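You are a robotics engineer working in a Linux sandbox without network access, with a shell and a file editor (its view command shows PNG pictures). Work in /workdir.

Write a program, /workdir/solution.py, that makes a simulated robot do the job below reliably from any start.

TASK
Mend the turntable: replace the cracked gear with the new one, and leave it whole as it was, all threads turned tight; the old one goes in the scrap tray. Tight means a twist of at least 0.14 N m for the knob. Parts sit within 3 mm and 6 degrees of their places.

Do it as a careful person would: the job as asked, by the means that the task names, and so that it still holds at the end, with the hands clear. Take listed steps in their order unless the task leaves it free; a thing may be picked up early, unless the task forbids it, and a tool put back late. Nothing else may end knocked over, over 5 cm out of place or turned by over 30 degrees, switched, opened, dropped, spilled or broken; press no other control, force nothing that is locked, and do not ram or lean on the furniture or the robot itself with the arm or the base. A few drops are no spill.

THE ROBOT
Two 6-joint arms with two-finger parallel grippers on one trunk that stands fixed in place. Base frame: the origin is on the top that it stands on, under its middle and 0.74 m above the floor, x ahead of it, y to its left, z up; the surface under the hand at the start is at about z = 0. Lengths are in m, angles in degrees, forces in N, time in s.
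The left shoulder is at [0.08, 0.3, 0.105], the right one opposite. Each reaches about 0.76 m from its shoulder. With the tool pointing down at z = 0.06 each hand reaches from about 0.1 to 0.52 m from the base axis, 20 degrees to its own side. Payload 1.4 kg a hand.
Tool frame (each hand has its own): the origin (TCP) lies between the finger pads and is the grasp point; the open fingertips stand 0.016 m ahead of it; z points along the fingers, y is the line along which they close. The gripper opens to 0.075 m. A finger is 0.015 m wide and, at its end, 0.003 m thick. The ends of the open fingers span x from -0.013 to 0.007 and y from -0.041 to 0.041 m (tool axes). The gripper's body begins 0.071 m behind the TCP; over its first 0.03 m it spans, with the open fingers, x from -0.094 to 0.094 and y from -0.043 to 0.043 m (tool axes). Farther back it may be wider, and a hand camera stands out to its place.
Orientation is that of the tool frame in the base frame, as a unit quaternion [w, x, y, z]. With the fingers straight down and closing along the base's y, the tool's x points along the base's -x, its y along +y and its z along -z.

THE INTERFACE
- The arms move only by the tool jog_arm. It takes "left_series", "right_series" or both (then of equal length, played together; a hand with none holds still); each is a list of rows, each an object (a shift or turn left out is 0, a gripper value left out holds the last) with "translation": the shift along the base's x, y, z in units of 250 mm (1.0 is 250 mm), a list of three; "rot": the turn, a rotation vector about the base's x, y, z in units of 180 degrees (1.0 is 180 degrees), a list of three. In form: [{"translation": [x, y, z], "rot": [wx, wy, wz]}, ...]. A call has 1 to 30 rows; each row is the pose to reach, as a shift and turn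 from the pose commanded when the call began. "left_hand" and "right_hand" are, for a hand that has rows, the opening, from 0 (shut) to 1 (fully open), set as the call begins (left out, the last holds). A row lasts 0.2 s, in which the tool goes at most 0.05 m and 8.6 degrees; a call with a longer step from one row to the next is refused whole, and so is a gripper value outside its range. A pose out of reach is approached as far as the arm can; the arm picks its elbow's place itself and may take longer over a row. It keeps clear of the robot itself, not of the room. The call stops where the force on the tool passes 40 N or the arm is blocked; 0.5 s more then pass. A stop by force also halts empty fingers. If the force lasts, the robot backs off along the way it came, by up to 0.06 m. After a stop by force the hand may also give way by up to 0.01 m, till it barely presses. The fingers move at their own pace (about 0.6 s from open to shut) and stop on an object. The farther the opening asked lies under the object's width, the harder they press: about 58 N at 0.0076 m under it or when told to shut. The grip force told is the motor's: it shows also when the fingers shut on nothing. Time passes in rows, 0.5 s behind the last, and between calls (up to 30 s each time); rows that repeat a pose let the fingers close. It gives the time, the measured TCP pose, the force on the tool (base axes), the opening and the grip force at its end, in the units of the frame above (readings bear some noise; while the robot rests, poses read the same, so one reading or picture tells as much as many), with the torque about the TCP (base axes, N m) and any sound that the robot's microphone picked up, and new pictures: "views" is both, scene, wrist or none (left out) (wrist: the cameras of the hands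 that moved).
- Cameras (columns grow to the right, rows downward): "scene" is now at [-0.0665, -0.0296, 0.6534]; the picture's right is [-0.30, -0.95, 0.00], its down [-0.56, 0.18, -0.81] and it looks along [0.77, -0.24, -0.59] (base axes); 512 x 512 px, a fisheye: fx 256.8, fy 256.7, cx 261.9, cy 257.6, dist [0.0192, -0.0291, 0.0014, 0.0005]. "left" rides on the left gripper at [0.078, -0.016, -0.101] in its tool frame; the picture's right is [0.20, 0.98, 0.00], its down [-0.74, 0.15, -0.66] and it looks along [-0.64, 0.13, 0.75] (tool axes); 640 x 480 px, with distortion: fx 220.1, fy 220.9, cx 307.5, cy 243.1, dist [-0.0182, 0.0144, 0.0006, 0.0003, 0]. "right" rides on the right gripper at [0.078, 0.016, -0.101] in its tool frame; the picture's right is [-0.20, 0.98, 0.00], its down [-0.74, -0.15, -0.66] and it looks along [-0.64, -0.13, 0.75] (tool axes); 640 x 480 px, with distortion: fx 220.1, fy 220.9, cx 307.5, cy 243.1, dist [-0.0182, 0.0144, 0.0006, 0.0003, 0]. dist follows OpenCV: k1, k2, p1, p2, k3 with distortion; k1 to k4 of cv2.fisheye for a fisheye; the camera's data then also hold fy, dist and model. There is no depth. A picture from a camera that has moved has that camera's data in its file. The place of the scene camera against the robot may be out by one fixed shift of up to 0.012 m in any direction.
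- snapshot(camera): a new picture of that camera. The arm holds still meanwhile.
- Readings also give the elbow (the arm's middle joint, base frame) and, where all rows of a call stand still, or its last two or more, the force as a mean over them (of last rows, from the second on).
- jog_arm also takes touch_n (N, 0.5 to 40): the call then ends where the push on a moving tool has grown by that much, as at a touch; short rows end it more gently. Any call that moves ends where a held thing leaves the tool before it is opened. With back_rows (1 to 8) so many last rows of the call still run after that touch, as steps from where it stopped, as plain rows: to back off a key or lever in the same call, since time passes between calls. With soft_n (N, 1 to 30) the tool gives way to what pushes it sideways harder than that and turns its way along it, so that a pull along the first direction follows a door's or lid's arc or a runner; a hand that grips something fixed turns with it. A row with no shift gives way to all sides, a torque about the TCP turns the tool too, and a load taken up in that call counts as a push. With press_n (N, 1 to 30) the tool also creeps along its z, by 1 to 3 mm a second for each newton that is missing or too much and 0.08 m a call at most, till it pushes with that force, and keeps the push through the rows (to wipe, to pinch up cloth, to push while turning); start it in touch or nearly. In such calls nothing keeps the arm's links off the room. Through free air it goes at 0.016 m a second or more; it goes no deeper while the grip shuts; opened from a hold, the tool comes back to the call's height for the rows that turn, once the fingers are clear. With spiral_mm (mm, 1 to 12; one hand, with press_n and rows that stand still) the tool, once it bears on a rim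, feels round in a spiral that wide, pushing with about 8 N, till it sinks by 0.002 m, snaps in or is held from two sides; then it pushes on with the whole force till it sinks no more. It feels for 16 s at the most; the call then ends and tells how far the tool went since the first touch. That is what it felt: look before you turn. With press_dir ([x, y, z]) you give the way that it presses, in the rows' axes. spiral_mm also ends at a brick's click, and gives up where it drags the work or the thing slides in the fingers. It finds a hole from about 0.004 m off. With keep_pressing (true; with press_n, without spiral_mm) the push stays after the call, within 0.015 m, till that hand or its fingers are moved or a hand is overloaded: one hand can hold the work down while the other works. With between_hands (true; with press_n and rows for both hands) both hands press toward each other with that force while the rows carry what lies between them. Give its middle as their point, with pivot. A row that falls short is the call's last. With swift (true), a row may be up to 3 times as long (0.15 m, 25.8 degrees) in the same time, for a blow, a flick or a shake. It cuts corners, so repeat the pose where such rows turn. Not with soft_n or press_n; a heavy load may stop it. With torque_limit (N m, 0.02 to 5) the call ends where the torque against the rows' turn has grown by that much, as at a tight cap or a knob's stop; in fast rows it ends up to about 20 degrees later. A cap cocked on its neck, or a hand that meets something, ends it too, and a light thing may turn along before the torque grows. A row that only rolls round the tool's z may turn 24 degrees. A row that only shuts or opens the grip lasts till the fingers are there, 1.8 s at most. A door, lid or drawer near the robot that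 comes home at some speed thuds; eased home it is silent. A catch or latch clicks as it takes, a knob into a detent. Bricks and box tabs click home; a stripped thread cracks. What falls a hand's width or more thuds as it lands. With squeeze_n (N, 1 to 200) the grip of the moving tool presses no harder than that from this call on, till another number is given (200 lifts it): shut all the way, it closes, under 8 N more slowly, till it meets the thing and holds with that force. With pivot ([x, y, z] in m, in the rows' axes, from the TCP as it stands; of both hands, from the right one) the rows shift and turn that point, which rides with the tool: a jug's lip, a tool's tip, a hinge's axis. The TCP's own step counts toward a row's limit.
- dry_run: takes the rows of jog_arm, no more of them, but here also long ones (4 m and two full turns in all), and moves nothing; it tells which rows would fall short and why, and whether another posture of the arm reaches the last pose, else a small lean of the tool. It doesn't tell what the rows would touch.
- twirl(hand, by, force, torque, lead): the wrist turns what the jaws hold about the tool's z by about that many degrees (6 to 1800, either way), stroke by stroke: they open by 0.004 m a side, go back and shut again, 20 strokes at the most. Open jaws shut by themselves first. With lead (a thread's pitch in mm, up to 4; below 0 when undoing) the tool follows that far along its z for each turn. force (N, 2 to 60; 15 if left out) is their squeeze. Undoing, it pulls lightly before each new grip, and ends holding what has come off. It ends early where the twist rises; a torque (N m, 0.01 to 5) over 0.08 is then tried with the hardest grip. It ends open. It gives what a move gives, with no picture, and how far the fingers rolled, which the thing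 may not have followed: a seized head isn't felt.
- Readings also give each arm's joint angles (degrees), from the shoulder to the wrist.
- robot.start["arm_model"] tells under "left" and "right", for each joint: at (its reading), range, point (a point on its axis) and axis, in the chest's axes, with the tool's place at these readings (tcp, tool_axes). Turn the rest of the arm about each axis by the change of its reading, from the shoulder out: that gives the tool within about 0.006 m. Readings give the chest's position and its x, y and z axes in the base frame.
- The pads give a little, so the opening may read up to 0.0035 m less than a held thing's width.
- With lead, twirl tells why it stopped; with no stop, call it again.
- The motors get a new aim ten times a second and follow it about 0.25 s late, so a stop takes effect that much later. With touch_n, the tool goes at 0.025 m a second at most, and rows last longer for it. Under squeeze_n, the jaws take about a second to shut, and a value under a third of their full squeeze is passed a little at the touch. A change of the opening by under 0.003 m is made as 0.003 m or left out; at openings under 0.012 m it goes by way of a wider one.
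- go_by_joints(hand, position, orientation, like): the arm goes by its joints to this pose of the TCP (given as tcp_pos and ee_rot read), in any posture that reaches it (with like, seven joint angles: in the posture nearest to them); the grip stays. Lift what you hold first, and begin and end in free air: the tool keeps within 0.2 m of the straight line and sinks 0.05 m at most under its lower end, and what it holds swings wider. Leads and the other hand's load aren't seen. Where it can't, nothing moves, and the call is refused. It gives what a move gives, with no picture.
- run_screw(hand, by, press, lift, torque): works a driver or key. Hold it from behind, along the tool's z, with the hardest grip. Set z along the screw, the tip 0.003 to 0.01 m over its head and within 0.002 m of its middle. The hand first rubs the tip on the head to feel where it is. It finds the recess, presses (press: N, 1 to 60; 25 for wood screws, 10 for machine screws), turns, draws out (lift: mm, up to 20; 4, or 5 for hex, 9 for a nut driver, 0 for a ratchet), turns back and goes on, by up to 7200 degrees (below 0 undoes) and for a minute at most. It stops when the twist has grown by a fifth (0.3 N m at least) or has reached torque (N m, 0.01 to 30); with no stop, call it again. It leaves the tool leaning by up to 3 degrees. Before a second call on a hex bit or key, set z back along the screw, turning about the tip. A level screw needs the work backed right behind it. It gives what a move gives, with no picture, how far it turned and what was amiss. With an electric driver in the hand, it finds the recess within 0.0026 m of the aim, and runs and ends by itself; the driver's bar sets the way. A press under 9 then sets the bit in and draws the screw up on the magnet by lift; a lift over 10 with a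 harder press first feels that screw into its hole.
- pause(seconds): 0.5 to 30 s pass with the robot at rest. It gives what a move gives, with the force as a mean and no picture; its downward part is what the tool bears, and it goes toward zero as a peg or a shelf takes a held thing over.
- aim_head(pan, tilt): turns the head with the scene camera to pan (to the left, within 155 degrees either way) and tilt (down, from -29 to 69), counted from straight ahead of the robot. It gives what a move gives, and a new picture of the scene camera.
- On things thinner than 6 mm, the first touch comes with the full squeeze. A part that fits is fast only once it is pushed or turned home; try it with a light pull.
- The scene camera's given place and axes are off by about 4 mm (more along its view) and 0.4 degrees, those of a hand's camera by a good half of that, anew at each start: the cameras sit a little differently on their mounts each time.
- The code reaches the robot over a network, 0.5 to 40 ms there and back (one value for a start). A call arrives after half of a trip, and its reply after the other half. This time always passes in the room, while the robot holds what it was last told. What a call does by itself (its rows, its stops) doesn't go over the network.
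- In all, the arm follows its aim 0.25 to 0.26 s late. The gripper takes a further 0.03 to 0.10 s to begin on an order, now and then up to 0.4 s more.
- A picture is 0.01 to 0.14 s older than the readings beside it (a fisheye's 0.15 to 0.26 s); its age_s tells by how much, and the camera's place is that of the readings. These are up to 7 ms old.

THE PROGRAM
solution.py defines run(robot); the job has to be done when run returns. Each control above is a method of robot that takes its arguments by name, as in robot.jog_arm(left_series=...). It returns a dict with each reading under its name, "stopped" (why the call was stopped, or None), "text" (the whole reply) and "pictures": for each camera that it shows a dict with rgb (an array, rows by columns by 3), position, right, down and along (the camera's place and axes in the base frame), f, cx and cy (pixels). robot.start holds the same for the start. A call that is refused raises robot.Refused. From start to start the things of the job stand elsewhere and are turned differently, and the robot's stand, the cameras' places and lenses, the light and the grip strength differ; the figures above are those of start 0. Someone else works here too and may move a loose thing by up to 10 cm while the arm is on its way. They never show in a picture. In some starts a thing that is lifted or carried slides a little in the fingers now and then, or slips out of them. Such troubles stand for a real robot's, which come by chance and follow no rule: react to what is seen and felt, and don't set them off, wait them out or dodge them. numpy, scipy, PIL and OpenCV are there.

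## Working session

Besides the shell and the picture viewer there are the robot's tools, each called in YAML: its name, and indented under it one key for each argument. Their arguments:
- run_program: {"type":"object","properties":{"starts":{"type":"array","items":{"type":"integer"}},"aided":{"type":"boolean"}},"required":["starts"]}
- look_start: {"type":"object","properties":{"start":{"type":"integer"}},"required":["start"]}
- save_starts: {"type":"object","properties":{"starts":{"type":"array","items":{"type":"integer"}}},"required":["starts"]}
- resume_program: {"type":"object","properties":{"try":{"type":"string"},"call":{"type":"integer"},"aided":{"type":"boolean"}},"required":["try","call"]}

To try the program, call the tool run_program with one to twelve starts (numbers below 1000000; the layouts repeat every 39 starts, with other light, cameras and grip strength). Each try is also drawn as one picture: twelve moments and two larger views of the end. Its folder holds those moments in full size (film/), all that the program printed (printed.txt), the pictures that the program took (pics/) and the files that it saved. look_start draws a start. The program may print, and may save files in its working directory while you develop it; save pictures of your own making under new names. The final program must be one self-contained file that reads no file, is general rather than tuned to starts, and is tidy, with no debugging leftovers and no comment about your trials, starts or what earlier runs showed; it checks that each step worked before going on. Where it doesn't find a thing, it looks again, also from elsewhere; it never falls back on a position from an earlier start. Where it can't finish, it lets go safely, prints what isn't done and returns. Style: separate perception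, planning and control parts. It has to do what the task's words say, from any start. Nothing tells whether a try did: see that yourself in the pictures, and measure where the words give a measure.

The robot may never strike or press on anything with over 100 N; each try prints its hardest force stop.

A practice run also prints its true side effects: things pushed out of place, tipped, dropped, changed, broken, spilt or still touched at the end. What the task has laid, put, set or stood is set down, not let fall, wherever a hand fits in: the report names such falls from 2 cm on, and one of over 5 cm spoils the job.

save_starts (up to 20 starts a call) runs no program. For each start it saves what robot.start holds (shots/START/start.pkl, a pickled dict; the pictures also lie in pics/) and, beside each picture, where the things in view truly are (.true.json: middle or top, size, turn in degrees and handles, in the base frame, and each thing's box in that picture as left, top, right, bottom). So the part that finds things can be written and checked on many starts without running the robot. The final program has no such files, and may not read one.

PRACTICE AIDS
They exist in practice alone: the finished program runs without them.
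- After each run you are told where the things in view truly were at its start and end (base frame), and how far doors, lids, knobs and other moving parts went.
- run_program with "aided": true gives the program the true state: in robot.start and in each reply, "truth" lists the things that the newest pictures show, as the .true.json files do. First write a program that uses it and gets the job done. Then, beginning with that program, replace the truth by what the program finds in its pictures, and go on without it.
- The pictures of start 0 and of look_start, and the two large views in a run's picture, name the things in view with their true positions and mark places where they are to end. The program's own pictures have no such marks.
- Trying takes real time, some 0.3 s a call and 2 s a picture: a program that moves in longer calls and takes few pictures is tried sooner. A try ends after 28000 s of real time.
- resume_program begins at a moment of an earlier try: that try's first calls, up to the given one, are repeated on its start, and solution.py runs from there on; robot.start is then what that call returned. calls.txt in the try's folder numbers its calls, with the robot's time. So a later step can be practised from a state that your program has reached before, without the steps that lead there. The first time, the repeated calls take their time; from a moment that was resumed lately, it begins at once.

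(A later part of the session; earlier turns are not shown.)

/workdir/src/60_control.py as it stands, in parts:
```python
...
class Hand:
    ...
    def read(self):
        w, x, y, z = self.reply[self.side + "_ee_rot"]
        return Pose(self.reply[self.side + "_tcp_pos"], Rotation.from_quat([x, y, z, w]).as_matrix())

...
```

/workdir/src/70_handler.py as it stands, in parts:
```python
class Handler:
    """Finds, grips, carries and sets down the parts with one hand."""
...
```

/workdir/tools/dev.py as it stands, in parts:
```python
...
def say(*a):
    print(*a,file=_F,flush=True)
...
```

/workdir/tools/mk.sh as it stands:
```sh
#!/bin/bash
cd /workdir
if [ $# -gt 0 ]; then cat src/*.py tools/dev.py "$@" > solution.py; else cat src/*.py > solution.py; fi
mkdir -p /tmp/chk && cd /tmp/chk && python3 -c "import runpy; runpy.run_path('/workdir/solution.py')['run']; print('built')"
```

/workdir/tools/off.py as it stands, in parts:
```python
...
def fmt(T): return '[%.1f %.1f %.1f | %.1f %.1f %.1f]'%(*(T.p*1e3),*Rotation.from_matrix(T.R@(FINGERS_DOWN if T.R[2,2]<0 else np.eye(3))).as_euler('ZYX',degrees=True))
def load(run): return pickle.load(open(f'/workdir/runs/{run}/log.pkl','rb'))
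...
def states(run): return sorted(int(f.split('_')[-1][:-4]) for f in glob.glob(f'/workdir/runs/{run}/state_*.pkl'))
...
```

run_program:
  starts: [162,165,166,167,168,169,170,171,172,173,174,175]

```text
start 162: the program ran to its end; ended at 393 s after 280 calls; force stops 0; side effects: none; picture: runs/046_start162/film.png
truly, at the start (base frame, m): new gear middle [0.278, -0.373, 0.01], turned 117.0 degrees; marker platter middle [0.267, -0.158, 0.077], turned -45.0 degrees; knob middle [0.267, -0.158, 0.098], turned -45.0 degrees; scrap tray top [0.485, -0.244, 0.004], turned -45.0 degrees; scrap tray middle [0.485, -0.244, 0.014], turned -45.0 degrees; leaflet middle [0.375, 0.086, 0.133], turned -39.0 degrees; pinion middle [0.535, -0.511, 0.009], turned 45.0 degrees; rubber pad middle [0.638, -0.402, 0.012], turned -30.0 degrees; toothed rack middle [0.606, -0.491, 0.017], turned -40.0 degrees; servo middle [0.591, -0.569, 0.025], turned -33.0 degrees; gripper finger middle [0.701, -0.451, 0.043], turned -55.0 degrees
truly, at the end (base frame, m): marker platter middle [0.266, -0.158, 0.077], turned -45.0 degrees; knob middle [0.267, -0.158, 0.098], turned 105.0 degrees; cracked gear middle [0.486, -0.242, 0.014], turned -71.0 degrees; scrap tray top [0.485, -0.244, 0.004], turned -45.0 degrees; scrap tray middle [0.485, -0.244, 0.014], turned -45.0 degrees; leaflet middle [0.375, 0.086, 0.133], turned -39.0 degrees; toothed rack middle [0.606, -0.491, 0.017], turned -40.0 degrees; rubber pad middle [0.638, -0.402, 0.012], turned -30.0 degrees; servo middle [0.591, -0.569, 0.025], turned -33.0 degrees; gripper finger middle [0.701, -0.451, 0.043], turned -55.0 degrees
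The turntable is mended.

start 165: the program ran to its end; ended at 390 s after 279 calls; force stops 0; side effects: none; picture: runs/046_start165/film.png
truly, at the start (base frame, m): new gear middle [0.218, -0.227, 0.01], turned -14.0 degrees; marker platter middle [0.277, -0.1, 0.077], turned -90.0 degrees; knob middle [0.277, -0.1, 0.098], turned -90.0 degrees; scrap tray top [0.307, -0.385, 0.004], turned -7.0 degrees; scrap tray middle [0.307, -0.385, 0.014], turned -7.0 degrees; leaflet middle [0.593, -0.123, 0.133], turned -84.0 degrees; rubber pad middle [0.367, -0.535, 0.012], turned -75.0 degrees; toothed rack middle [0.282, -0.576, 0.017], turned -85.0 degrees; pinion middle [0.217, -0.54, 0.009], turned 0.0 degrees; gripper finger middle [0.377, -0.615, 0.043], turned -100.0 degrees; servo middle [0.215, -0.62, 0.025], turned -78.0 degrees
truly, at the end (base frame, m): idler wheel middle [0.277, -0.136, 0.047], turned -90.0 degrees; marker platter middle [0.277, -0.1, 0.077], turned -90.0 degrees; knob middle [0.277, -0.1, 0.098], turned 28.0 degrees; cracked gear middle [0.301, -0.388, 0.014], turned -168.0 degrees; scrap tray top [0.306, -0.385, 0.004], turned -7.0 degrees; scrap tray middle [0.306, -0.385, 0.014], turned -7.0 degrees; rubber pad middle [0.367, -0.535, 0.012], turned -75.0 degrees; pinion middle [0.217, -0.54, 0.009], turned 0.0 degrees; toothed rack middle [0.282, -0.576, 0.017], turned -85.0 degrees; leaflet middle [0.593, -0.123, 0.133], turned -84.0 degrees; gripper finger middle [0.377, -0.615, 0.043], turned -100.0 degrees; servo middle [0.215, -0.62, 0.025], turned -78.0 degrees
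The turntable is mended.

start 166: the program ran to its end; ended at 391 s after 284 calls; force stops 0; side effects: none; picture: runs/046_start166/film.png
truly, at the start (base frame, m): new gear middle [0.274, -0.381, 0.01], turned 72.0 degrees; marker platter middle [0.267, -0.158, 0.077], turned -45.0 degrees; knob middle [0.267, -0.158, 0.098], turned -45.0 degrees; scrap tray top [0.413, -0.304, 0.004], turned -66.0 degrees; scrap tray middle [0.413, -0.304, 0.014], turned -66.0 degrees; pinion middle [0.535, -0.511, 0.009], turned 45.0 degrees; rubber pad middle [0.638, -0.402, 0.012], turned -30.0 degrees; toothed rack middle [0.606, -0.491, 0.017], turned -40.0 degrees; leaflet middle [0.52, -0.004, 0.133], turned -52.0 degrees; servo middle [0.591, -0.569, 0.025], turned -33.0 degrees; gripper finger middle [0.701, -0.451, 0.043], turned -55.0 degrees
truly, at the end (base frame, m): marker platter middle [0.266, -0.158, 0.077], turned -45.0 degrees; knob middle [0.267, -0.158, 0.098], turned 105.0 degrees; cracked gear middle [0.419, -0.304, 0.014], turned -78.0 degrees; scrap tray top [0.413, -0.304, 0.004], turned -66.0 degrees; scrap tray middle [0.413, -0.304, 0.014], turned -66.0 degrees; leaflet middle [0.52, -0.004, 0.133], turned -52.0 degrees; rubber pad middle [0.638, -0.402, 0.012], turned -30.0 degrees; servo middle [0.591, -0.569, 0.025], turned -33.0 degrees
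The turntable is mended.

start 167: the program ran to its end; ended at 393 s after 280 calls; force stops 0; side effects: none; picture: runs/046_start167/film.png
truly, at the start (base frame, m): new gear middle [0.291, -0.388, 0.01], turned -155.0 degrees; marker platter middle [0.267, -0.158, 0.077], turned -45.0 degrees; knob middle [0.267, -0.158, 0.098], turned -45.0 degrees; scrap tray top [0.434, -0.333, 0.004], turned -158.0 degrees; scrap tray middle [0.434, -0.333, 0.014], turned -158.0 degrees; pinion middle [0.535, -0.511, 0.009], turned 45.0 degrees; rubber pad middle [0.638, -0.402, 0.012], turned -30.0 degrees; leaflet middle [0.556, -0.051, 0.133], turned -64.0 degrees; gripper finger middle [0.701, -0.451, 0.043], turned -55.0 degrees
truly, at the end (base frame, m): marker platter middle [0.267, -0.158, 0.077], turned -45.0 degrees; knob middle [0.267, -0.158, 0.098], turned -72.0 degrees; cracked gear middle [0.437, -0.331, 0.014], turned -86.0 degrees; scrap tray top [0.434, -0.333, 0.004], turned -158.0 degrees; scrap tray middle [0.434, -0.333, 0.014], turned -158.0 degrees; leaflet middle [0.556, -0.051, 0.133], turned -64.0 degrees; pinion middle [0.535, -0.511, 0.009], turned 45.0 degrees; rubber pad middle [0.638, -0.402, 0.012], turned -30.0 degrees; servo middle [0.591, -0.569, 0.025], turned -33.0 degrees
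The turntable is mended.

start 168: the program ran to its end; ended at 390 s after 288 calls; force stops 0; side effects: none; picture: runs/046_start168/film.png
truly, at the start (base frame, m): new gear middle [0.127, -0.187, 0.01], turned 117.0 degrees; marker platter middle [0.277, -0.1, 0.077], turned -90.0 degrees; knob middle [0.277, -0.1, 0.098], turned -90.0 degrees; scrap tray top [0.308, -0.297, 0.004], turned -98.0 degrees; scrap tray middle [0.308, -0.297, 0.014], turned -98.0 degrees; leaflet middle [0.54, -0.207, 0.133], turned -82.0 degrees; rubber pad middle [0.367, -0.535, 0.012], turned -75.0 degrees; toothed rack middle [0.282, -0.576, 0.017], turned -85.0 degrees; pinion middle [0.217, -0.54, 0.009], turned 0.0 degrees; gripper finger middle [0.377, -0.615, 0.043], turned -100.0 degrees; servo middle [0.215, -0.62, 0.025], turned -78.0 degrees
truly, at the end (base frame, m): idler wheel middle [0.277, -0.136, 0.047], turned -89.0 degrees; marker platter middle [0.277, -0.1, 0.077], turned -90.0 degrees; knob middle [0.277, -0.1, 0.098], turned 37.0 degrees; cracked gear middle [0.308, -0.298, 0.014], turned -132.0 degrees; scrap tray top [0.308, -0.297, 0.004], turned -98.0 degrees; scrap tray middle [0.308, -0.297, 0.014], turned -98.0 degrees; leaflet middle [0.54, -0.207, 0.133], turned -82.0 degrees; rubber pad middle [0.367, -0.535, 0.012], turned -75.0 degrees; pinion middle [0.217, -0.54, 0.009], turned 0.0 degrees; toothed rack middle [0.282, -0.576, 0.017], turned -85.0 degrees; gripper finger middle [0.377, -0.615, 0.043], turned -100.0 degrees; servo middle [0.215, -0.62, 0.025], turned -78.0 degrees
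The turntable is mended.

start 169: the program ran to its end; ended at 404 s after 306 calls; force stops 0; side effects: none; picture: runs/046_start169/film.png
truly, at the start (base frame, m): new gear middle [0.16, 0.218, 0.01], turned -36.0 degrees; marker platter middle [0.277, 0.4, 0.077], turned -90.0 degrees; knob middle [0.277, 0.4, 0.098], turned -90.0 degrees; scrap tray top [0.328, 0.188, 0.004], turned -78.0 degrees; slotted cover middle [0.392, -0.28, 0.004], turned -88.0 degrees; leaflet middle [0.596, -0.28, 0.133], turned -90.0 degrees; gripper finger middle [0.377, -0.115, 0.043], turned -100.0 degrees; toothed rack middle [0.302, -0.484, 0.017], turned 95.0 degrees; servo middle [0.215, -0.12, 0.025], turned -78.0 degrees; rubber pad middle [0.367, -0.035, 0.012], turned -75.0 degrees; toothed rack middle [0.282, -0.076, 0.017], turned -85.0 degrees; pinion middle [0.217, -0.04, 0.009], turned 0.0 degrees; leaflet middle [0.541, 0.465, 0.133], turned -95.0 degrees; scrap tray middle [0.328, 0.188, 0.014], turned -78.0 degrees
truly, at the end (base frame, m): marker platter middle [0.277, 0.4, 0.077], turned -90.0 degrees; knob middle [0.277, 0.4, 0.098], turned 38.0 degrees; cracked gear middle [0.332, 0.184, 0.014], turned -167.0 degrees; scrap tray top [0.328, 0.188, 0.004], turned -78.0 degrees; slotted cover middle [0.392, -0.28, 0.004], turned -88.0 degrees; scrap tray middle [0.328, 0.188, 0.014], turned -78.0 degrees; leaflet middle [0.596, -0.28, 0.133], turned -90.0 degrees; gripper finger middle [0.377, -0.115, 0.043], turned -100.0 degrees; toothed rack middle [0.302, -0.484, 0.017], turned 95.0 degrees; servo middle [0.215, -0.12, 0.025], turned -78.0 degrees; rubber pad middle [0.367, -0.035, 0.012], turned -75.0 degrees; toothed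 rack middle [0.282, -0.076, 0.017], turned -85.0 degrees; leaflet middle [0.541, 0.465, 0.133], turned -95.0 degrees; pinion middle [0.217, -0.04, 0.009], turned 0.0 degrees
The turntable is mended.

start 170: the program ran to its end; ended at 393 s after 281 calls; force stops 0; side effects: none; picture: runs/046_start170/film.png
truly, at the start (base frame, m): new gear middle [0.154, -0.161, 0.01], turned 87.0 degrees; marker platter middle [0.277, -0.1, 0.077], turned -90.0 degrees; knob middle [0.277, -0.1, 0.098], turned -90.0 degrees; scrap tray top [0.292, -0.294, 0.004], turned -89.0 degrees; scrap tray middle [0.292, -0.294, 0.014], turned -89.0 degrees; leaflet middle [0.54, -0.082, 0.133], turned -85.0 degrees; rubber pad middle [0.367, -0.535, 0.012], turned -75.0 degrees; toothed rack middle [0.282, -0.576, 0.017], turned -85.0 degrees; pinion middle [0.217, -0.54, 0.009], turned 0.0 degrees; gripper finger middle [0.377, -0.615, 0.043], turned -100.0 degrees; servo middle [0.215, -0.62, 0.025], turned -78.0 degrees
truly, at the end (base frame, m): idler wheel middle [0.277, -0.136, 0.047], turned -90.0 degrees; marker platter middle [0.277, -0.1, 0.077], turned -90.0 degrees; knob middle [0.277, -0.1, 0.098], turned -37.0 degrees; cracked gear middle [0.292, -0.299, 0.014], turned -137.0 degrees; scrap tray top [0.292, -0.294, 0.004], turned -89.0 degrees; scrap tray middle [0.292, -0.294, 0.014], turned -89.0 degrees; rubber pad middle [0.367, -0.535, 0.012], turned -75.0 degrees; pinion middle [0.217, -0.54, 0.009], turned 0.0 degrees; toothed rack middle [0.282, -0.576, 0.017], turned -85.0 degrees; leaflet middle [0.54, -0.082, 0.133], turned -85.0 degrees; gripper finger middle [0.377, -0.615, 0.043], turned -100.0 degrees; servo middle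 [0.215, -0.62, 0.025], turned -78.0 degrees
The turntable is mended.

start 171: the program ran to its end; ended at 387 s after 278 calls; force stops 0; side effects: none; picture: runs/046_start171/film.png
truly, at the start (base frame, m): new gear middle [0.155, -0.115, 0.01], turned 45.0 degrees; marker platter middle [0.277, -0.1, 0.077], turned -90.0 degrees; knob middle [0.277, -0.1, 0.098], turned -90.0 degrees; scrap tray top [0.29, -0.312, 0.004], turned -60.0 degrees; scrap tray middle [0.29, -0.312, 0.014], turned -60.0 degrees; rubber pad middle [0.367, -0.535, 0.012], turned -75.0 degrees; leaflet middle [0.556, -0.051, 0.133], turned -87.0 degrees; toothed rack middle [0.282, -0.576, 0.017], turned -85.0 degrees; pinion middle [0.217, -0.54, 0.009], turned 0.0 degrees; gripper finger middle [0.377, -0.615, 0.043], turned -100.0 degrees; servo middle [0.215, -0.62, 0.025], turned -78.0 degrees
truly, at the end (base frame, m): idler wheel middle [0.277, -0.136, 0.047], turned -90.0 degrees; marker platter middle [0.277, -0.1, 0.077], turned -90.0 degrees; knob middle [0.277, -0.1, 0.098], turned -14.0 degrees; cracked gear middle [0.291, -0.311, 0.014], turned -135.0 degrees; scrap tray top [0.29, -0.312, 0.004], turned -60.0 degrees; scrap tray middle [0.29, -0.312, 0.014], turned -60.0 degrees; rubber pad middle [0.367, -0.535, 0.012], turned -75.0 degrees; pinion middle [0.217, -0.54, 0.009], turned 0.0 degrees; toothed rack middle [0.282, -0.576, 0.017], turned -85.0 degrees; gripper finger middle [0.377, -0.615, 0.043], turned -100.0 degrees; servo middle [0.215, -0.62, 0.025], turned -78.0 degrees; leaflet middle [0.556, -0.051, 0.133], turned -87.0 degrees
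The turntable is mended.

start 172: the program ran to its end; ended at 407 s after 286 calls; force stops 0; side effects: none; picture: runs/046_start172/film.png
truly, at the start (base frame, m): new gear middle [0.313, -0.391, 0.01], turned 50.0 degrees; marker platter middle [0.267, -0.158, 0.077], turned -45.0 degrees; knob middle [0.267, -0.158, 0.098], turned -45.0 degrees; scrap tray top [0.457, -0.339, 0.004], turned 153.0 degrees; scrap tray middle [0.457, -0.339, 0.014], turned 153.0 degrees; pinion middle [0.535, -0.511, 0.009], turned 45.0 degrees; rubber pad middle [0.638, -0.402, 0.012], turned -30.0 degrees; leaflet middle [0.583, -0.027, 0.133], turned -40.0 degrees; servo middle [0.591, -0.569, 0.025], turned -33.0 degrees; gripper finger middle [0.701, -0.451, 0.043], turned -55.0 degrees
truly, at the end (base frame, m): marker platter middle [0.266, -0.158, 0.077], turned -45.0 degrees; knob middle [0.267, -0.158, 0.098], turned 111.0 degrees; cracked gear middle [0.455, -0.336, 0.014], turned -83.0 degrees; scrap tray top [0.457, -0.339, 0.004], turned 153.0 degrees; scrap tray middle [0.457, -0.339, 0.014], turned 153.0 degrees; leaflet middle [0.583, -0.027, 0.133], turned -40.0 degrees; rubber pad middle [0.638, -0.402, 0.012], turned -30.0 degrees; servo middle [0.591, -0.569, 0.025], turned -33.0 degrees
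The turntable is mended.

start 173: the program ran to its end; ended at 400 s after 284 calls; force stops 0; side effects: none; picture: runs/046_start173/film.png
truly, at the start (base frame, m): new gear middle [0.163, -0.2, 0.01], turned 88.0 degrees; marker platter middle [0.277, -0.15, 0.077], turned -90.0 degrees; knob middle [0.277, -0.15, 0.098], turned -90.0 degrees; scrap tray top [0.315, -0.393, 0.004], turned -127.0 degrees; scrap tray middle [0.315, -0.393, 0.014], turned -127.0 degrees; leaflet middle [0.547, -0.056, 0.133], turned -83.0 degrees; rubber pad middle [0.367, -0.585, 0.012], turned -75.0 degrees; toothed rack middle [0.282, -0.626, 0.017], turned -85.0 degrees; pinion middle [0.217, -0.59, 0.009], turned 0.0 degrees; gripper finger middle [0.377, -0.665, 0.043], turned -100.0 degrees; servo middle [0.215, -0.67, 0.025], turned -78.0 degrees
truly, at the end (base frame, m): idler wheel middle [0.277, -0.186, 0.047], turned -90.0 degrees; marker platter middle [0.277, -0.15, 0.077], turned -91.0 degrees; knob middle [0.277, -0.15, 0.098], turned 27.0 degrees; cracked gear middle [0.316, -0.391, 0.014], turned -139.0 degrees; scrap tray top [0.315, -0.393, 0.004], turned -127.0 degrees; scrap tray middle [0.315, -0.393, 0.014], turned -127.0 degrees; rubber pad middle [0.367, -0.585, 0.012], turned -75.0 degrees; pinion middle [0.217, -0.59, 0.009], turned 0.0 degrees; toothed rack middle [0.282, -0.626, 0.017], turned -85.0 degrees; leaflet middle [0.547, -0.056, 0.133], turned -83.0 degrees; gripper finger middle [0.377, -0.665, 0.043], turned -100.0 degrees; servo middle [0.215, -0.67, 0.025], turned -78.0 degrees
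The turntable is mended.

start 174: the program ran to its end; ended at 394 s after 288 calls; force stops 0; side effects: none; picture: runs/046_start174/film.png
truly, at the start (base frame, m): new gear middle [0.088, -0.141, 0.01], turned -91.0 degrees; marker platter middle [0.227, -0.1, 0.077], turned -90.0 degrees; knob middle [0.227, -0.1, 0.098], turned -90.0 degrees; scrap tray top [0.282, -0.262, 0.004], turned 24.0 degrees; leaflet middle [0.553, -0.227, 0.133], turned -87.0 degrees; scrap tray middle [0.282, -0.262, 0.014], turned 24.0 degrees; rubber pad middle [0.317, -0.535, 0.012], turned -75.0 degrees; gripper finger middle [0.327, -0.615, 0.043], turned -100.0 degrees; toothed rack middle [0.232, -0.576, 0.017], turned -85.0 degrees; pinion middle [0.167, -0.54, 0.009], turned 0.0 degrees; servo middle [0.165, -0.62, 0.025], turned -78.0 degrees
truly, at the end (base frame, m): idler wheel middle [0.227, -0.136, 0.047], turned -90.0 degrees; marker platter middle [0.227, -0.1, 0.077], turned -90.0 degrees; knob middle [0.227, -0.1, 0.098], turned 46.0 degrees; cracked gear middle [0.285, -0.269, 0.014], turned -135.0 degrees; scrap tray top [0.282, -0.262, 0.004], turned 24.0 degrees; scrap tray middle [0.282, -0.262, 0.014], turned 24.0 degrees; leaflet middle [0.56, -0.228, 0.133], turned -88.0 degrees; rubber pad middle [0.317, -0.535, 0.012], turned -75.0 degrees; toothed rack middle [0.232, -0.576, 0.017], turned -85.0 degrees; pinion middle [0.167, -0.54, 0.009], turned 0.0 degrees; gripper finger middle [0.327, -0.615, 0.043], turned -100.0 degrees; servo middle [0.165, -0.62, 0.025], turned -78.0 degrees
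Trouble at 'fit the platter': the platter slipped out of the fingers.
The turntable is mended.

start 175: the program ran to its end; ended at 382 s after 281 calls; force stops 0; side effects: none; picture: runs/046_start175/film.png
truly, at the start (base frame, m): new gear middle [0.215, -0.222, 0.01], turned -149.0 degrees; marker platter middle [0.277, -0.1, 0.077], turned -90.0 degrees; knob middle [0.277, -0.1, 0.098], turned -90.0 degrees; scrap tray top [0.369, -0.283, 0.004], turned -88.0 degrees; scrap tray middle [0.369, -0.283, 0.014], turned -88.0 degrees; rubber pad middle [0.367, -0.535, 0.012], turned -75.0 degrees; toothed rack middle [0.282, -0.576, 0.017], turned -85.0 degrees; leaflet middle [0.562, -0.015, 0.133], turned -97.0 degrees; pinion middle [0.217, -0.54, 0.009], turned 0.0 degrees; gripper finger middle [0.377, -0.615, 0.043], turned -100.0 degrees; servo middle [0.215, -0.62, 0.025], turned -78.0 degrees
truly, at the end (base frame, m): idler wheel middle [0.277, -0.136, 0.047], turned -90.0 degrees; marker platter middle [0.277, -0.1, 0.077], turned -90.0 degrees; knob middle [0.277, -0.1, 0.098], turned 50.0 degrees; cracked gear middle [0.367, -0.286, 0.014], turned -128.0 degrees; scrap tray top [0.369, -0.283, 0.004], turned -88.0 degrees; scrap tray middle [0.369, -0.283, 0.014], turned -88.0 degrees; rubber pad middle [0.367, -0.535, 0.012], turned -75.0 degrees; pinion middle [0.217, -0.54, 0.009], turned 0.0 degrees; toothed rack middle [0.282, -0.576, 0.017], turned -85.0 degrees; leaflet middle [0.562, -0.015, 0.133], turned -97.0 degrees; gripper finger middle [0.377, -0.615, 0.043], turned -100.0 degrees; servo middle [0.215, -0.62, 0.025], turned -78.0 degrees
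The turntable is mended.
```

View /workdir/runs/046_start174/film.png

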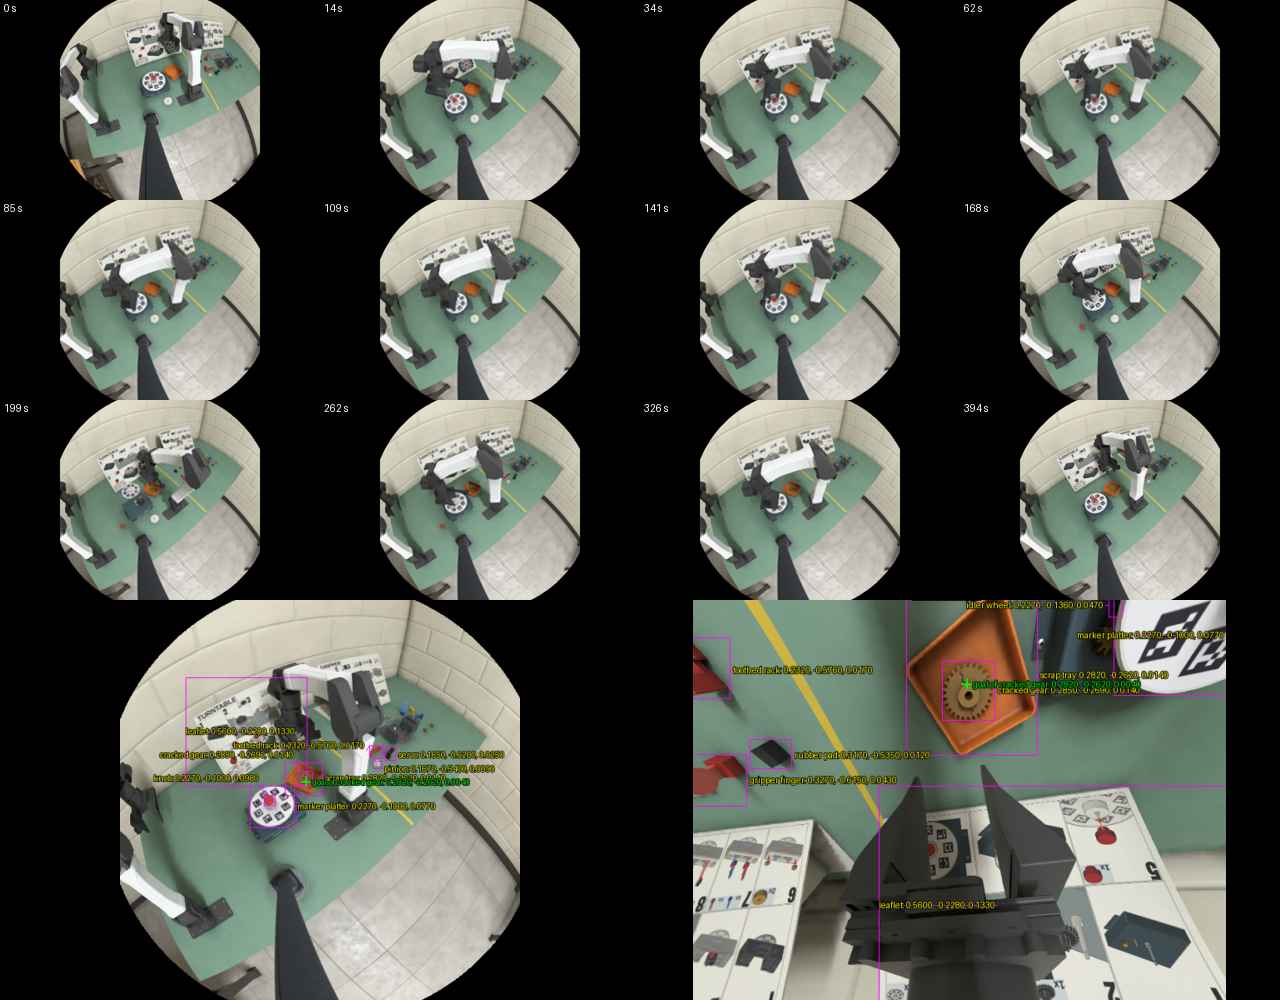

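```bash
cd /workdir/runs/046_start174 && ls . film && ls pics | wc -l && cat printed.txt && wc -l calls.txt && head -5 calls.txt
```

```text
.:
calls.txt
film
film.png
pics
printed.txt
solution.py

film:
00_0s.png
01_14s.png
02_34s.png
03_62s.png
04_85s.png
05_109s.png
06_141s.png
07_168s.png
08_199s.png
09_262s.png
10_326s.png
11_394s.png
90
Trouble at 'fit the platter': the platter slipped out of the fingers.
The turntable is mended.
288 calls.txt
1 1.9 s aim_head
2 1.9 s snapshot
3 2.0 s snapshot
4 3.5 s jog_arm
5 3.5 s snapshot
```

```bash
cd /workdir/runs/046_start174 && ls pics | grep png | tr '\n' ' '; cat /workdir/tools/sheet.py; cat /workdir/tools/dev.py /workdir/tools/x6.py
```

```text
000_left.png 000_right.png 000_scene.png 001_scene.png 002_scene.png 003_right.png 005_right.png 009_right.png 012_right.png 016_right.png 019_right.png 023_right.png 024_scene.png 028_right.png 031_right.png 131_right.png 132_scene.png 135_right.png 142_right.png 146_right.png 148_right.png 153_right.png 154_scene.png 157_right.png 164_right.png 168_right.png 170_right.png 175_right.png 176_scene.png 179_right.png 186_right.png 190_right.png 192_right.png 199_right.png 207_right.png 211_right.png 213_right.png 223_right.png 225_right.png 233_right.png 242_right.png 246_right.png 248_right.png 255_right.png 324_right.png import sys,glob
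from PIL import Image,ImageDraw
# usage: sheet.py out cols scale [crop l,t,r,b] files...
out,cols,scale=sys.argv[1],int(sys.argv[2]),float(sys.argv[3])
fs=sys.argv[4:];crop=None;rot=False
if fs[0]=='rot': rot=True;fs=fs[1:]
if ',' in fs[0]: crop=tuple(int(x) for x in fs[0].split(','));fs=fs[1:]
ims=[]
for f in fs:
    im=Image.open(f).convert('RGB')
    if crop: im=im.crop(crop)
    if rot: im=im.rotate(180)
    im=im.resize((int(im.width*scale),int(im.height*scale)),Image.BICUBIC)
    ImageDraw.Draw(im).text((3,3),'/'.join(f.split('/')[-3::2]),fill=(255,255,0));ims.append(im)
w=max(i.width for i in ims);h=max(i.height for i in ims)
S=Image.new('RGB',(w*cols,h*((len(ims)+cols-1)//cols)))
for i,im in enumerate(ims): S.paste(im,((i%cols)*w,(i//cols)*h))
S.save(out)


# ======================= development harness
import warnings; warnings.filterwarnings('ignore',message='Gimbal')
import pickle as _pickle, time as _time
np.set_printoptions(precision=4,suppress=True,linewidth=200)
_LOG=[]; _F=open('dev.txt','w')
def say(*a):
    print(*a,file=_F,flush=True)
def fmt(T): return '[%.1f %.1f %.1f | %.1f %.1f %.1f]'%(*(T.p*1e3),*Rotation.from_matrix(T.R@(FINGERS_DOWN if T.R[2,2]<0 else np.eye(3))).as_euler('ZYX',degrees=True))
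_BORING=('time','left_','right_','chest','head pan','left joints allow','right joints allow')
class Tap:
    def __init__(s,robot):
        s._r=robot; s.start=robot.start; s.Refused=robot.Refused; s.n=0; s.side='right'
        s.resumed=None
        if robot.start.get('time',1)>0:
            t,n=open('/workdir/resume.txt').read().split(); s.resumed=(t,int(n)); s.n=int(n)
        _LOG.append(('start',{},s.start)); s.truth=s.start.get('truth')
    def __getattr__(s,name):
        f=getattr(s._r,name)
        def g(**kw):
            r=f(**kw)
            s.n+=1; _LOG.append((name,kw,r)); s.truth=r.get('truth',s.truth)
            for sd in('left','right'):
                if sd+'_series' in kw or kw.get('hand')==sd: s.side=sd
            sd=s.side
            if sd+'_tcp_pos' in r:
                w,x,y,z=r[sd+'_ee_rot']
                extra=[l.replace('the force on the tool changed by as much as was asked','TOUCH').replace("the commanded pose now lies on the row's line, as far along as the tool got",'aim on line').replace(' (%s hand)'%sd,'') for l in r['text'].split('\n') if not l.startswith(_BORING) and not l.startswith('truth')]
                say('  #%d %s%.1fs'%(s.n,'' if name=='jog_arm' else name+' ',r['time']),' '.join('%s=%s'%(k.replace(sd+'_',''),len(v) if 'series' in k else (round(v,3) if isinstance(v,float) else v)) for k,v in kw.items()),fmt(Pose(r[sd+'_tcp_pos'],Rotation.from_quat([x,y,z,w]).as_matrix())),'F',r[sd+'_contact_force'],'Mz',r[sd+'_moment'][2],'w %.1f'%(r[sd+'_width']*1e3),r[sd+'_gripper_force'],*extra)
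            elif name!='snapshot': say('  #%d %s'%(s.n,name),r['text'][:300])
            return r
        return g
    def thing(s,name):
        for t in s.truth or []:
            if t['name']==name and 'centre' in t: return t
def _save():
    _pickle.dump(_LOG,open('log.pkl','wb'))
_NAMED={'KNOB':KNOB,'PLATTER':PLATTER,'GEAR':GEAR}
def checkpoint(job,robot,index):
    class P(_pickle.Pickler):
        def persistent_id(s,o):
            if o is robot: return 'robot'
            if isinstance(o,type) and o.__module__==__name__ and globals().get(o.__name__) is o: return o.__name__
            for n,k in _NAMED.items():
                if o is k: return n
    with open('state_%d.pkl'%robot.n,'wb') as f: P(f).dump((job,index))
    say('>> CHECKPOINT',robot.n,index)
def restore(robot,t,n):
    class U(_pickle.Unpickler):
        def persistent_load(s,n): return robot if n=='robot' else globals()[n]
    job,i=U(open('/workdir/runs/%s/state_%d.pkl'%(t,n),'rb')).load(); job.work.mast_foot=job.work.robot_parts[0]
    return job,i
def begin(robot):
    """the job and the index of its next step, fresh or from a checkpoint"""
    if robot.resumed: return restore(robot,*robot.resumed)
    return Repair(robot,find_turntable(robot)),0
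_attempt=Repair.attempt
def _logged(self,name,step):
    robot=self.robot; w=self.work; names=[n for n,_ in self.steps()]
    def one():
        say('>> STEP',name,robot.n,'%.0fs'%self.hand.reply['time'])
        if name in names and names.index(name)>0: checkpoint(self,robot,names.index(name))
        try: step()
        except (Setback,robot.Refused) as e: say('>> SETBACK',robot.n,e); raise
    ok=_attempt(self,name,one)
    say('>',*['%s %s'%(p.name[:5],p.pose and fmt(p.pose)) for p in (w.knob,w.platter,w.old_gear,w.new_gear)],'tray',w.tray and fmt(w.tray),'housing',w.housing and fmt(w.housing))
    return ok
Repair.attempt=_logged
_mg=Handler.measure_grip
def _mg2(self):
    r=_mg(self); t=self.robot.thing(self.load.name.replace('platter','marker platter')); say('> grip',self.load.name,r is not None,fmt(self.grip),'at',fmt(self.load.pose),t and (t['centre'],t['yaw'],t['tilt'])); return r
Handler.measure_grip=_mg2
_me=Handler.measure
def _me2(self,part,search):
    r=_me(self,part,search); t=self.robot.thing(part.name.replace('platter','marker platter')); say('> measure',part.name,r,fmt(part.pose),t and (t['centre'],t['yaw'],t['tilt'])); return r
Handler.measure=_me2
_run=run
def run(robot):
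    robot=Tap(robot)
    try:
        if not robot.resumed: return _run(robot)
        job,first=restore(robot,*robot.resumed); steps=job.steps()[first:]
        while steps and job.attempt(*steps[0]): del steps[0]
        job.withdraw(); print('left',[n for n,_ in steps])
    finally: _save()
```

```bash
cd /workdir/runs/046_start174/pics && python3 /workdir/tools/sheet.py /workdir/view/a.png 4 0.5 154_scene.png 157_right.png 164_right.png 176_scene.png 179_right.png 186_right.png 211_right.png 213_right.png 223_right.png 225_right.png 233_right.png 242_right.png; sed -n 150,245p ../calls.txt | awk '{printf "%s:%s:%s ", $1,$2,substr($4,1,4)}'
```

```text
150:189.0:snap 151:189.4:dry_ 152:192.6:jog_ 153:192.6:snap 154:193.7:jog_ 155:194.8:jog_ 156:196.8:jog_ 157:197.7:jog_ 158:199.2:jog_ 159:199.2:snap 160:200.0:jog_ 161:200.5:dry_ 162:203.3:jog_ 163:203.3:snap 164:204.7:jog_ 165:204.7:snap 166:206.6:jog_ 167:207.5:jog_ 168:210.0:jog_ 169:210.2:dry_ 170:212.9:jog_ 171:212.9:snap 172:214.8:jog_ 173:216.5:jog_ 174:218.2:jog_ 175:222.0:jog_ 176:222.9:jog_ 177:224.4:jog_ 178:224.4:snap 179:225.4:jog_ 180:225.9:dry_ 181:228.0:jog_ 182:228.0:snap 183:229.2:jog_ 184:229.2:snap 185:231.0:jog_ 186:231.9:jog_ 187:235.0:jog_ 188:236.1:jog_ 189:237.1:jog_ 190:238.0:jog_ 191:238.4:dry_ 192:239.6:jog_ 193:239.6:snap 194:240.8:jog_ 195:240.8:snap 196:242.6:jog_ 197:244.3:jog_ 198:245.7:jog_ 199:248.4:jog_ 200:248.5:dry_ 201:251.2:jog_ 202:251.2:snap 203:253.0:jog_ 204:254.8:jog_ 205:256.5:jog_ 206:258.2:jog_ 207:261.0:jog_ 208:261.9:jog_ 209:263.3:jog_ 210:263.4:snap 211:264.3:jog_ 212:264.7:dry_ 213:266.9:jog_ 214:266.9:snap 215:268.0:jog_ 216:268.0:snap 217:269.7:jog_ 218:271.2:jog_ 219:273.6:jog_ 220:273.7:dry_ 221:276.6:jog_ 222:276.6:snap 223:278.4:jog_ 224:280.1:jog_ 225:281.8:jog_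 226:283.0:jog_ 227:285.8:jog_ 228:286.7:jog_ 229:287.6:jog_ 230:288.5:jog_ 231:291.0:jog_ 232:291.9:jog_ 233:294.5:jog_ 234:295.4:jog_ 235:298.0:jog_ 236:298.9:jog_ 237:301.4:jog_ 238:302.4:jog_ 239:304.9:jog_ 240:305.8:jog_ 241:308.3:jog_ 242:309.2:jog_ 243:311.8:jog_ 244:312.7:jog_ 245:315.2:jog_ 
```

View /workdir/view/a.png

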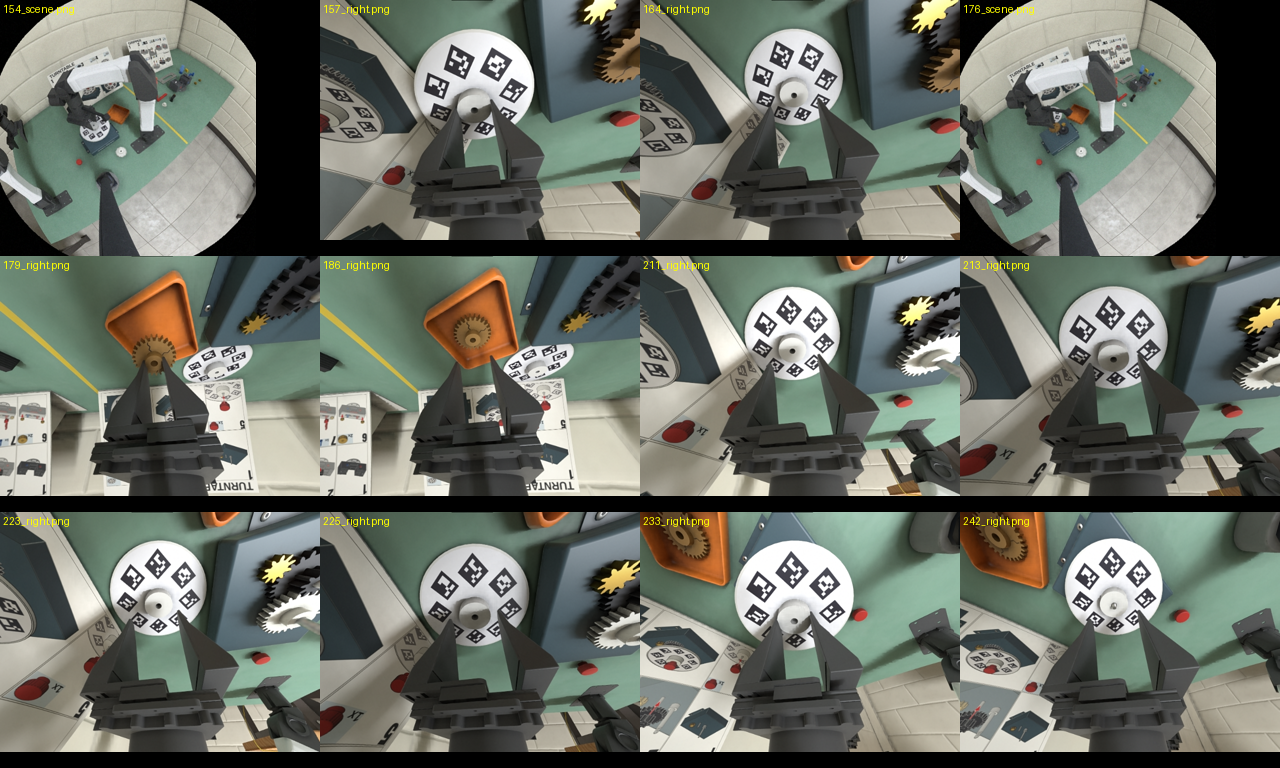

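```bash
cd /workdir && cat tools/off.py && cat >> tools/x6.py <<'EOF'
_sd=Handler.set_down
def _sd2(self,stance):
    def L(): 
        return [(t['centre'],t['yaw']) for t in (self.robot.truth or []) if t['name']=='leaflet' and 'centre' in t]
    say('> set_down',self.load.name,fmt(stance),'leaflet',L())
    return _sd(self,stance)
Handler.set_down=_sd2
EOF
tools/mk.sh tools/x6.py
```

```text
import glob,pickle,sys,os,json
_src=''.join(open(f).read() for f in sorted(glob.glob('/workdir/src/*.py')))
exec(compile(_src,'src','exec'))
from PIL import Image
np.set_printoptions(precision=4,suppress=True,linewidth=200)
def fmt(T): return '[%.1f %.1f %.1f | %.1f %.1f %.1f]'%(*(T.p*1e3),*Rotation.from_matrix(T.R@(FINGERS_DOWN if T.R[2,2]<0 else np.eye(3))).as_euler('ZYX',degrees=True))
def load(run): return pickle.load(open(f'/workdir/runs/{run}/log.pkl','rb'))
def shot(s): return pickle.load(open(f'/workdir/shots/{s}/start.pkl','rb'))
def truth(s):
    th={}
    for c in ('scene','left','right'):
        for t in json.load(open(f'/workdir/shots/{s}/pics/000_{c}.true.json'))['things']:
            if 'centre' in t and (t['name']!='leaflet' or 'leaflet' not in th or abs(t['centre'][1]-th['marker platter']['centre'][1])<abs(th['leaflet']['centre'][1]-th['marker platter']['centre'][1])): th[t['name']]=t
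    return th
STARTS=[s for s in range(39) if s not in(7,8)]
def show(rows,name='a'):
    W=max(sum(i.shape[1] for i in r) for r in rows)
    out=[]
    for r in rows:
        H=max(i.shape[0] for i in r); r=[np.pad(i if i.ndim==3 else np.dstack([i]*3),((0,H-i.shape[0]),(0,0),(0,0))) for i in r]
        x=np.hstack(r); out.append(np.pad(x,((0,0),(0,W-x.shape[1]),(0,0))))
    Image.fromarray(np.clip(np.vstack(out),0,255).astype(np.uint8)).save(f'/workdir/view/{name}.png')
def top(v,frame,half,step): return v.sample(v.rgb,plane_grid(frame,half,step))[::-1,::-1].copy()
class Run:
    def __init__(s,name,side=None,cal=5):
        s.L=L=load(name)
        s.side=side or [l[1]['camera'] for l in L if l[0]=='snapshot' and l[1]['camera']!='scene'][0]
        s.snaps=[i for i,l in enumerate(L) if l[0]=='snapshot' and l[1]['camera']==s.side]
        s.m=ArmModel(L[0][2],s.side); t=truth(int(name.split('start')[1])%39)['marker platter']
        s.platter=level(at_height(t['centre'],PLATTER.seat),t['yaw']+90); S=[]
        for i in s.snaps[(2 if int(name[:3])>23 else 0):][:cal]:
            v=s.view(i); p=find_platter(v,[s.platter],0.06)
            if p is None: continue
            S.append((s.q(i),v.told,v.pose.inverse()@p)); s.platter=s.m.calibrate(S,s.platter)
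    def rep(s,i):
        while s.side+'_joint angles' not in s.L[i][2]: i-=1
        return s.L[i][2]
    def q(s,i): return np.array(s.rep(i)[s.side+'_joint angles'])[JOINTS]
    def tool(s,i):
        r=s.rep(i); w,x,y,z=r[s.side+'_ee_rot']; return s.m.error(s.q(i))@Pose(r[s.side+'_tcp_pos'],Rotation.from_quat([x,y,z,w]).as_matrix())
    def view(s,i):
        P=s.L[i][2]['pictures']
        if s.side not in P: return View(P['scene'])
        v=View(P[s.side]); v.pose=s.m.error(s.q(i))@v.told@s.m.mount_error; return v
    def true(s,i,name):
        for t in s.L[i][2].get('truth',[]):
            if t['name']==name and 'centre' in t: return t
import re
def parse(s):
    a=[float(x) for x in re.findall(r'-?[\d.]+',s)]; return Pose(np.array(a[:3])*1e-3,Rotation.from_euler('ZYX',a[3:6],degrees=True).as_matrix())
def events(run,pat):
    """(index of the picture's call, line) for the dev lines that match"""
    L=load(run); n=0; out=[]
    for l in open(f'/workdir/runs/{run}/dev.txt'):
        m=re.match(r'  #(\d+)',l)
        if m: n=int(m.group(1))
        elif re.search(pat,l):
            i=n+1
            while i<len(L) and L[i][0]=='snapshot' and L[i][1]['camera']=='scene': i+=1
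            out.append((i,l.strip()))
    return out
def state(run,n):
    class U(pickle.Unpickler):
        def persistent_load(s,n): return None if n=='robot' else globals()[n]
    return U(open(f'/workdir/runs/{run}/state_{n}.pkl','rb')).load()[0]
def states(run): return sorted(int(f.split('_')[-1][:-4]) for f in glob.glob(f'/workdir/runs/{run}/state_*.pkl'))
def chart(job,marks=(),without=None,k=2):
    w=job.work; h=w.heights(without); im=cv2.applyColorMap(np.uint8(np.clip(h/0.2,0,1)**0.7*255),cv2.COLORMAP_TURBO)[...,::-1].copy()
    for p in list(marks)+[w.foot]:
        i,j=np.round((p[:2]-w.foot[:2]+w.HALF)/w.STEP).astype(int); cv2.circle(im,(int(j),int(i)),2,(255,255,255),-1)
    c=len(im)//2; im=im[c-30:c+135,c-100:c+120][::-1,::-1]
    return cv2.resize(im,None,fx=k,fy=k,interpolation=cv2.INTER_NEAREST)
def scenes(L): return [i for i,l in enumerate(L) if 'scene' in (l[2].get('pictures') or {})]
built
```

run_program:
  starts: [174]
  aided: true

```text
start 174: the program ran to its end; ended at 378 s after 275 calls; force stops 0; side effects: none; picture: runs/047_start174/film.png
truly, at the start (base frame, m): new gear middle [0.088, -0.141, 0.01], turned -91.0 degrees; marker platter middle [0.227, -0.1, 0.077], turned -90.0 degrees; knob middle [0.227, -0.1, 0.098], turned -90.0 degrees; scrap tray top [0.282, -0.262, 0.004], turned 24.0 degrees; leaflet middle [0.553, -0.227, 0.133], turned -87.0 degrees; scrap tray middle [0.282, -0.262, 0.014], turned 24.0 degrees; rubber pad middle [0.317, -0.535, 0.012], turned -75.0 degrees; gripper finger middle [0.327, -0.615, 0.043], turned -100.0 degrees; toothed rack middle [0.232, -0.576, 0.017], turned -85.0 degrees; pinion middle [0.167, -0.54, 0.009], turned 0.0 degrees; servo middle [0.165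, -0.62, 0.025], turned -78.0 degrees
truly, at the end (base frame, m): idler wheel middle [0.227, -0.136, 0.047], turned -90.0 degrees; marker platter middle [0.227, -0.1, 0.077], turned -90.0 degrees; knob middle [0.227, -0.1, 0.098], turned 75.0 degrees; cracked gear middle [0.289, -0.266, 0.014], turned -135.0 degrees; scrap tray top [0.282, -0.262, 0.004], turned 24.0 degrees; scrap tray middle [0.282, -0.262, 0.014], turned 24.0 degrees; leaflet middle [0.557, -0.227, 0.133], turned -88.0 degrees; rubber pad middle [0.317, -0.535, 0.012], turned -75.0 degrees; toothed rack middle [0.232, -0.576, 0.017], turned -85.0 degrees; pinion middle [0.167, -0.54, 0.009], turned 0.0 degrees; gripper finger middle [0.327, -0.615, 0.043], turned -100.0 degrees; servo middle [0.165, -0.62, 0.025], turned -78.0 degrees
The turntable is mended.
```

```bash
cd /workdir && cat > /tmp/a.py <<'EOF'
exec(open('tools/off.py').read())
L=load('047_start174'); last=None
for i,l in enumerate(L):
    for t in l[2].get('truth',[]) or []:
        if t['name']=='leaflet' and 'centre' in t and abs(t['centre'][1]+0.227)<0.05:
            if t['centre']!=last: print(i,l[0],l[2].get('time'),t); last=t['centre']
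print(states('047_start174'))
EOF
python3 /tmp/a.py; grep -n -A32 "STEP put the platter aside" runs/047_start174/dev.txt | cut -c1-200 | tail -22
```

```text
0 start 0.0 {'name': 'leaflet', 'centre': [0.553, -0.227, 0.133], 'size': [0.42, 0.193, 0.265], 'yaw': -87.0, 'tilt': 0, 'foot_top_z': [0.0, 0.265]}
137 jog_arm 179.6 {'name': 'leaflet', 'centre': [0.556, -0.228, 0.133], 'size': [0.42, 0.193, 0.265], 'yaw': -88.0, 'tilt': 0, 'foot_top_z': [0.0, 0.265]}
188 jog_arm 238.5 {'name': 'leaflet', 'centre': [0.557, -0.227, 0.133], 'size': [0.42, 0.193, 0.265], 'yaw': -88.0, 'tilt': 0, 'foot_top_z': [0.0, 0.265]}
[21, 107, 119, 140, 148, 160, 179, 197, 271]
130-  #129 171.7s series=7 touch_n=25 [222.1 -88.2 135.8 | 35.0 -3.1 2.5] F [-0.6, 1.2, -3.8] Mz -0.03 w 39.1 56.9
131-> grip platter True [1.1 0.4 25.7 | 38.0 0.2 -0.0] at [217.5 -103.8 105.4 | -1.3 -0.0 -0.2] ([0.229, -0.099, 0.115], -90.0, 0)
132-  #132 dry_run every row is in reach
133-  #133 175.1s series=12 [385.5 -136.8 75.4 | 53.8 -4.2 -0.3] F [-1.4, 1.0, 2.4] Mz -0.06 w 39.1 57.1
134-> grip platter True [0.9 0.6 25.4 | 38.0 0.2 -0.1] at [375.8 -150.4 45.6 | 17.4 -0.2 -0.4] ([0.388, -0.142, 0.057], -71.0, 0)
135-> set_down platter [376.8 -147.4 25.7 | 55.7 -0.2 -0.2] leaflet [([0.553, -0.227, 0.133], -87.0)]
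136-  #135 176.3s series=3 [386.8 -136.2 52.9 | 53.9 -4.2 -0.3] F [0.5, 0.7, 0.4] Mz -0.08 w 39.1 57.2
137-  #136 177.4s series=3 [384.7 -134.1 47.1 | 54.1 -4.1 0.4] F [2.0, 1.5, 0.6] Mz -0.08 w 39.1 56.9
138-  #137 179.6s series=10 touch_n=9 [381.9 -135.0 28.8 | 54.3 -3.4 0.2] F [-4.0, -2.1, -1.0] Mz -0.01 w 39.1 57.1 stopped in row 8: TOUCH; aim on line
139-  #138 180.5s series=1 hand=0.747 [382.8 -135.6 29.0 | 54.1 -3.6 0.2] F [1.4, 1.6, 1.0] Mz -0.03 w 55.9 0.0
140-  #139 181.9s series=4 [384.4 -136.1 66.8 | 54.0 -3.6 0.3] F [4.7, 3.8, -1.5] Mz 0.01 w 55.9 0.1
141-> measure platter True [372.3 -149.7 0.4 | 17.8 0.1 -0.1] ([0.385, -0.141, 0.011], -71.0, 0)
142-> knob [328.2 -42.8 1.2 | 28.4 -0.1 0.2] platt [372.3 -149.7 0.4 | 17.8 0.1 -0.1] crack None new g [76.1 -141.8 -0.2 | 4.6 0.8 0.3] tray [273.0 -273.0 0.0 | 120.0 0.0 0.0] housing [217.1 -104.2 0.
143->> STEP grip the cracked gear 140 182s
144->> CHECKPOINT 140 4
145-  #141 182.9s series=1 hand=0.507 [384.1 -136.5 68.2 | 54.0 -3.7 0.2] F [-3.5, -0.6, -2.6] Mz -0.02 w 38.0 0.1
146-  #142 dry_run every row is in reach
147-  #143 185.4s series=8 [220.1 -88.3 128.5 | 50.1 -4.0 2.1] F [3.4, 4.6, 1.9] Mz 0.04 w 38.0 0.1
148-> measure cracked gear True [215.5 -104.8 47.0 | 5.2 -0.5 -0.1] ([0.227, -0.1, 0.056], -90.0, 0)
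149-  #145 186.9s series=4 [218.4 -90.2 96.9 | 49.9 -3.6 2.3] F [-0.5, -0.8, 1.3] Mz 0.02 w 38.0 0.0
150-> measure cracked gear True [215.3 -104.8 46.6 | 5.2 -0.2 0.2] ([0.227, -0.1, 0.056], -90.0, 0)
151-  #147 188.8s series=6 [219.8 -89.1 78.3 | 49.8 -3.8 2.2] F [-0.9, 0.7, 1.2] Mz 0.01 w 38.0 0.1
```

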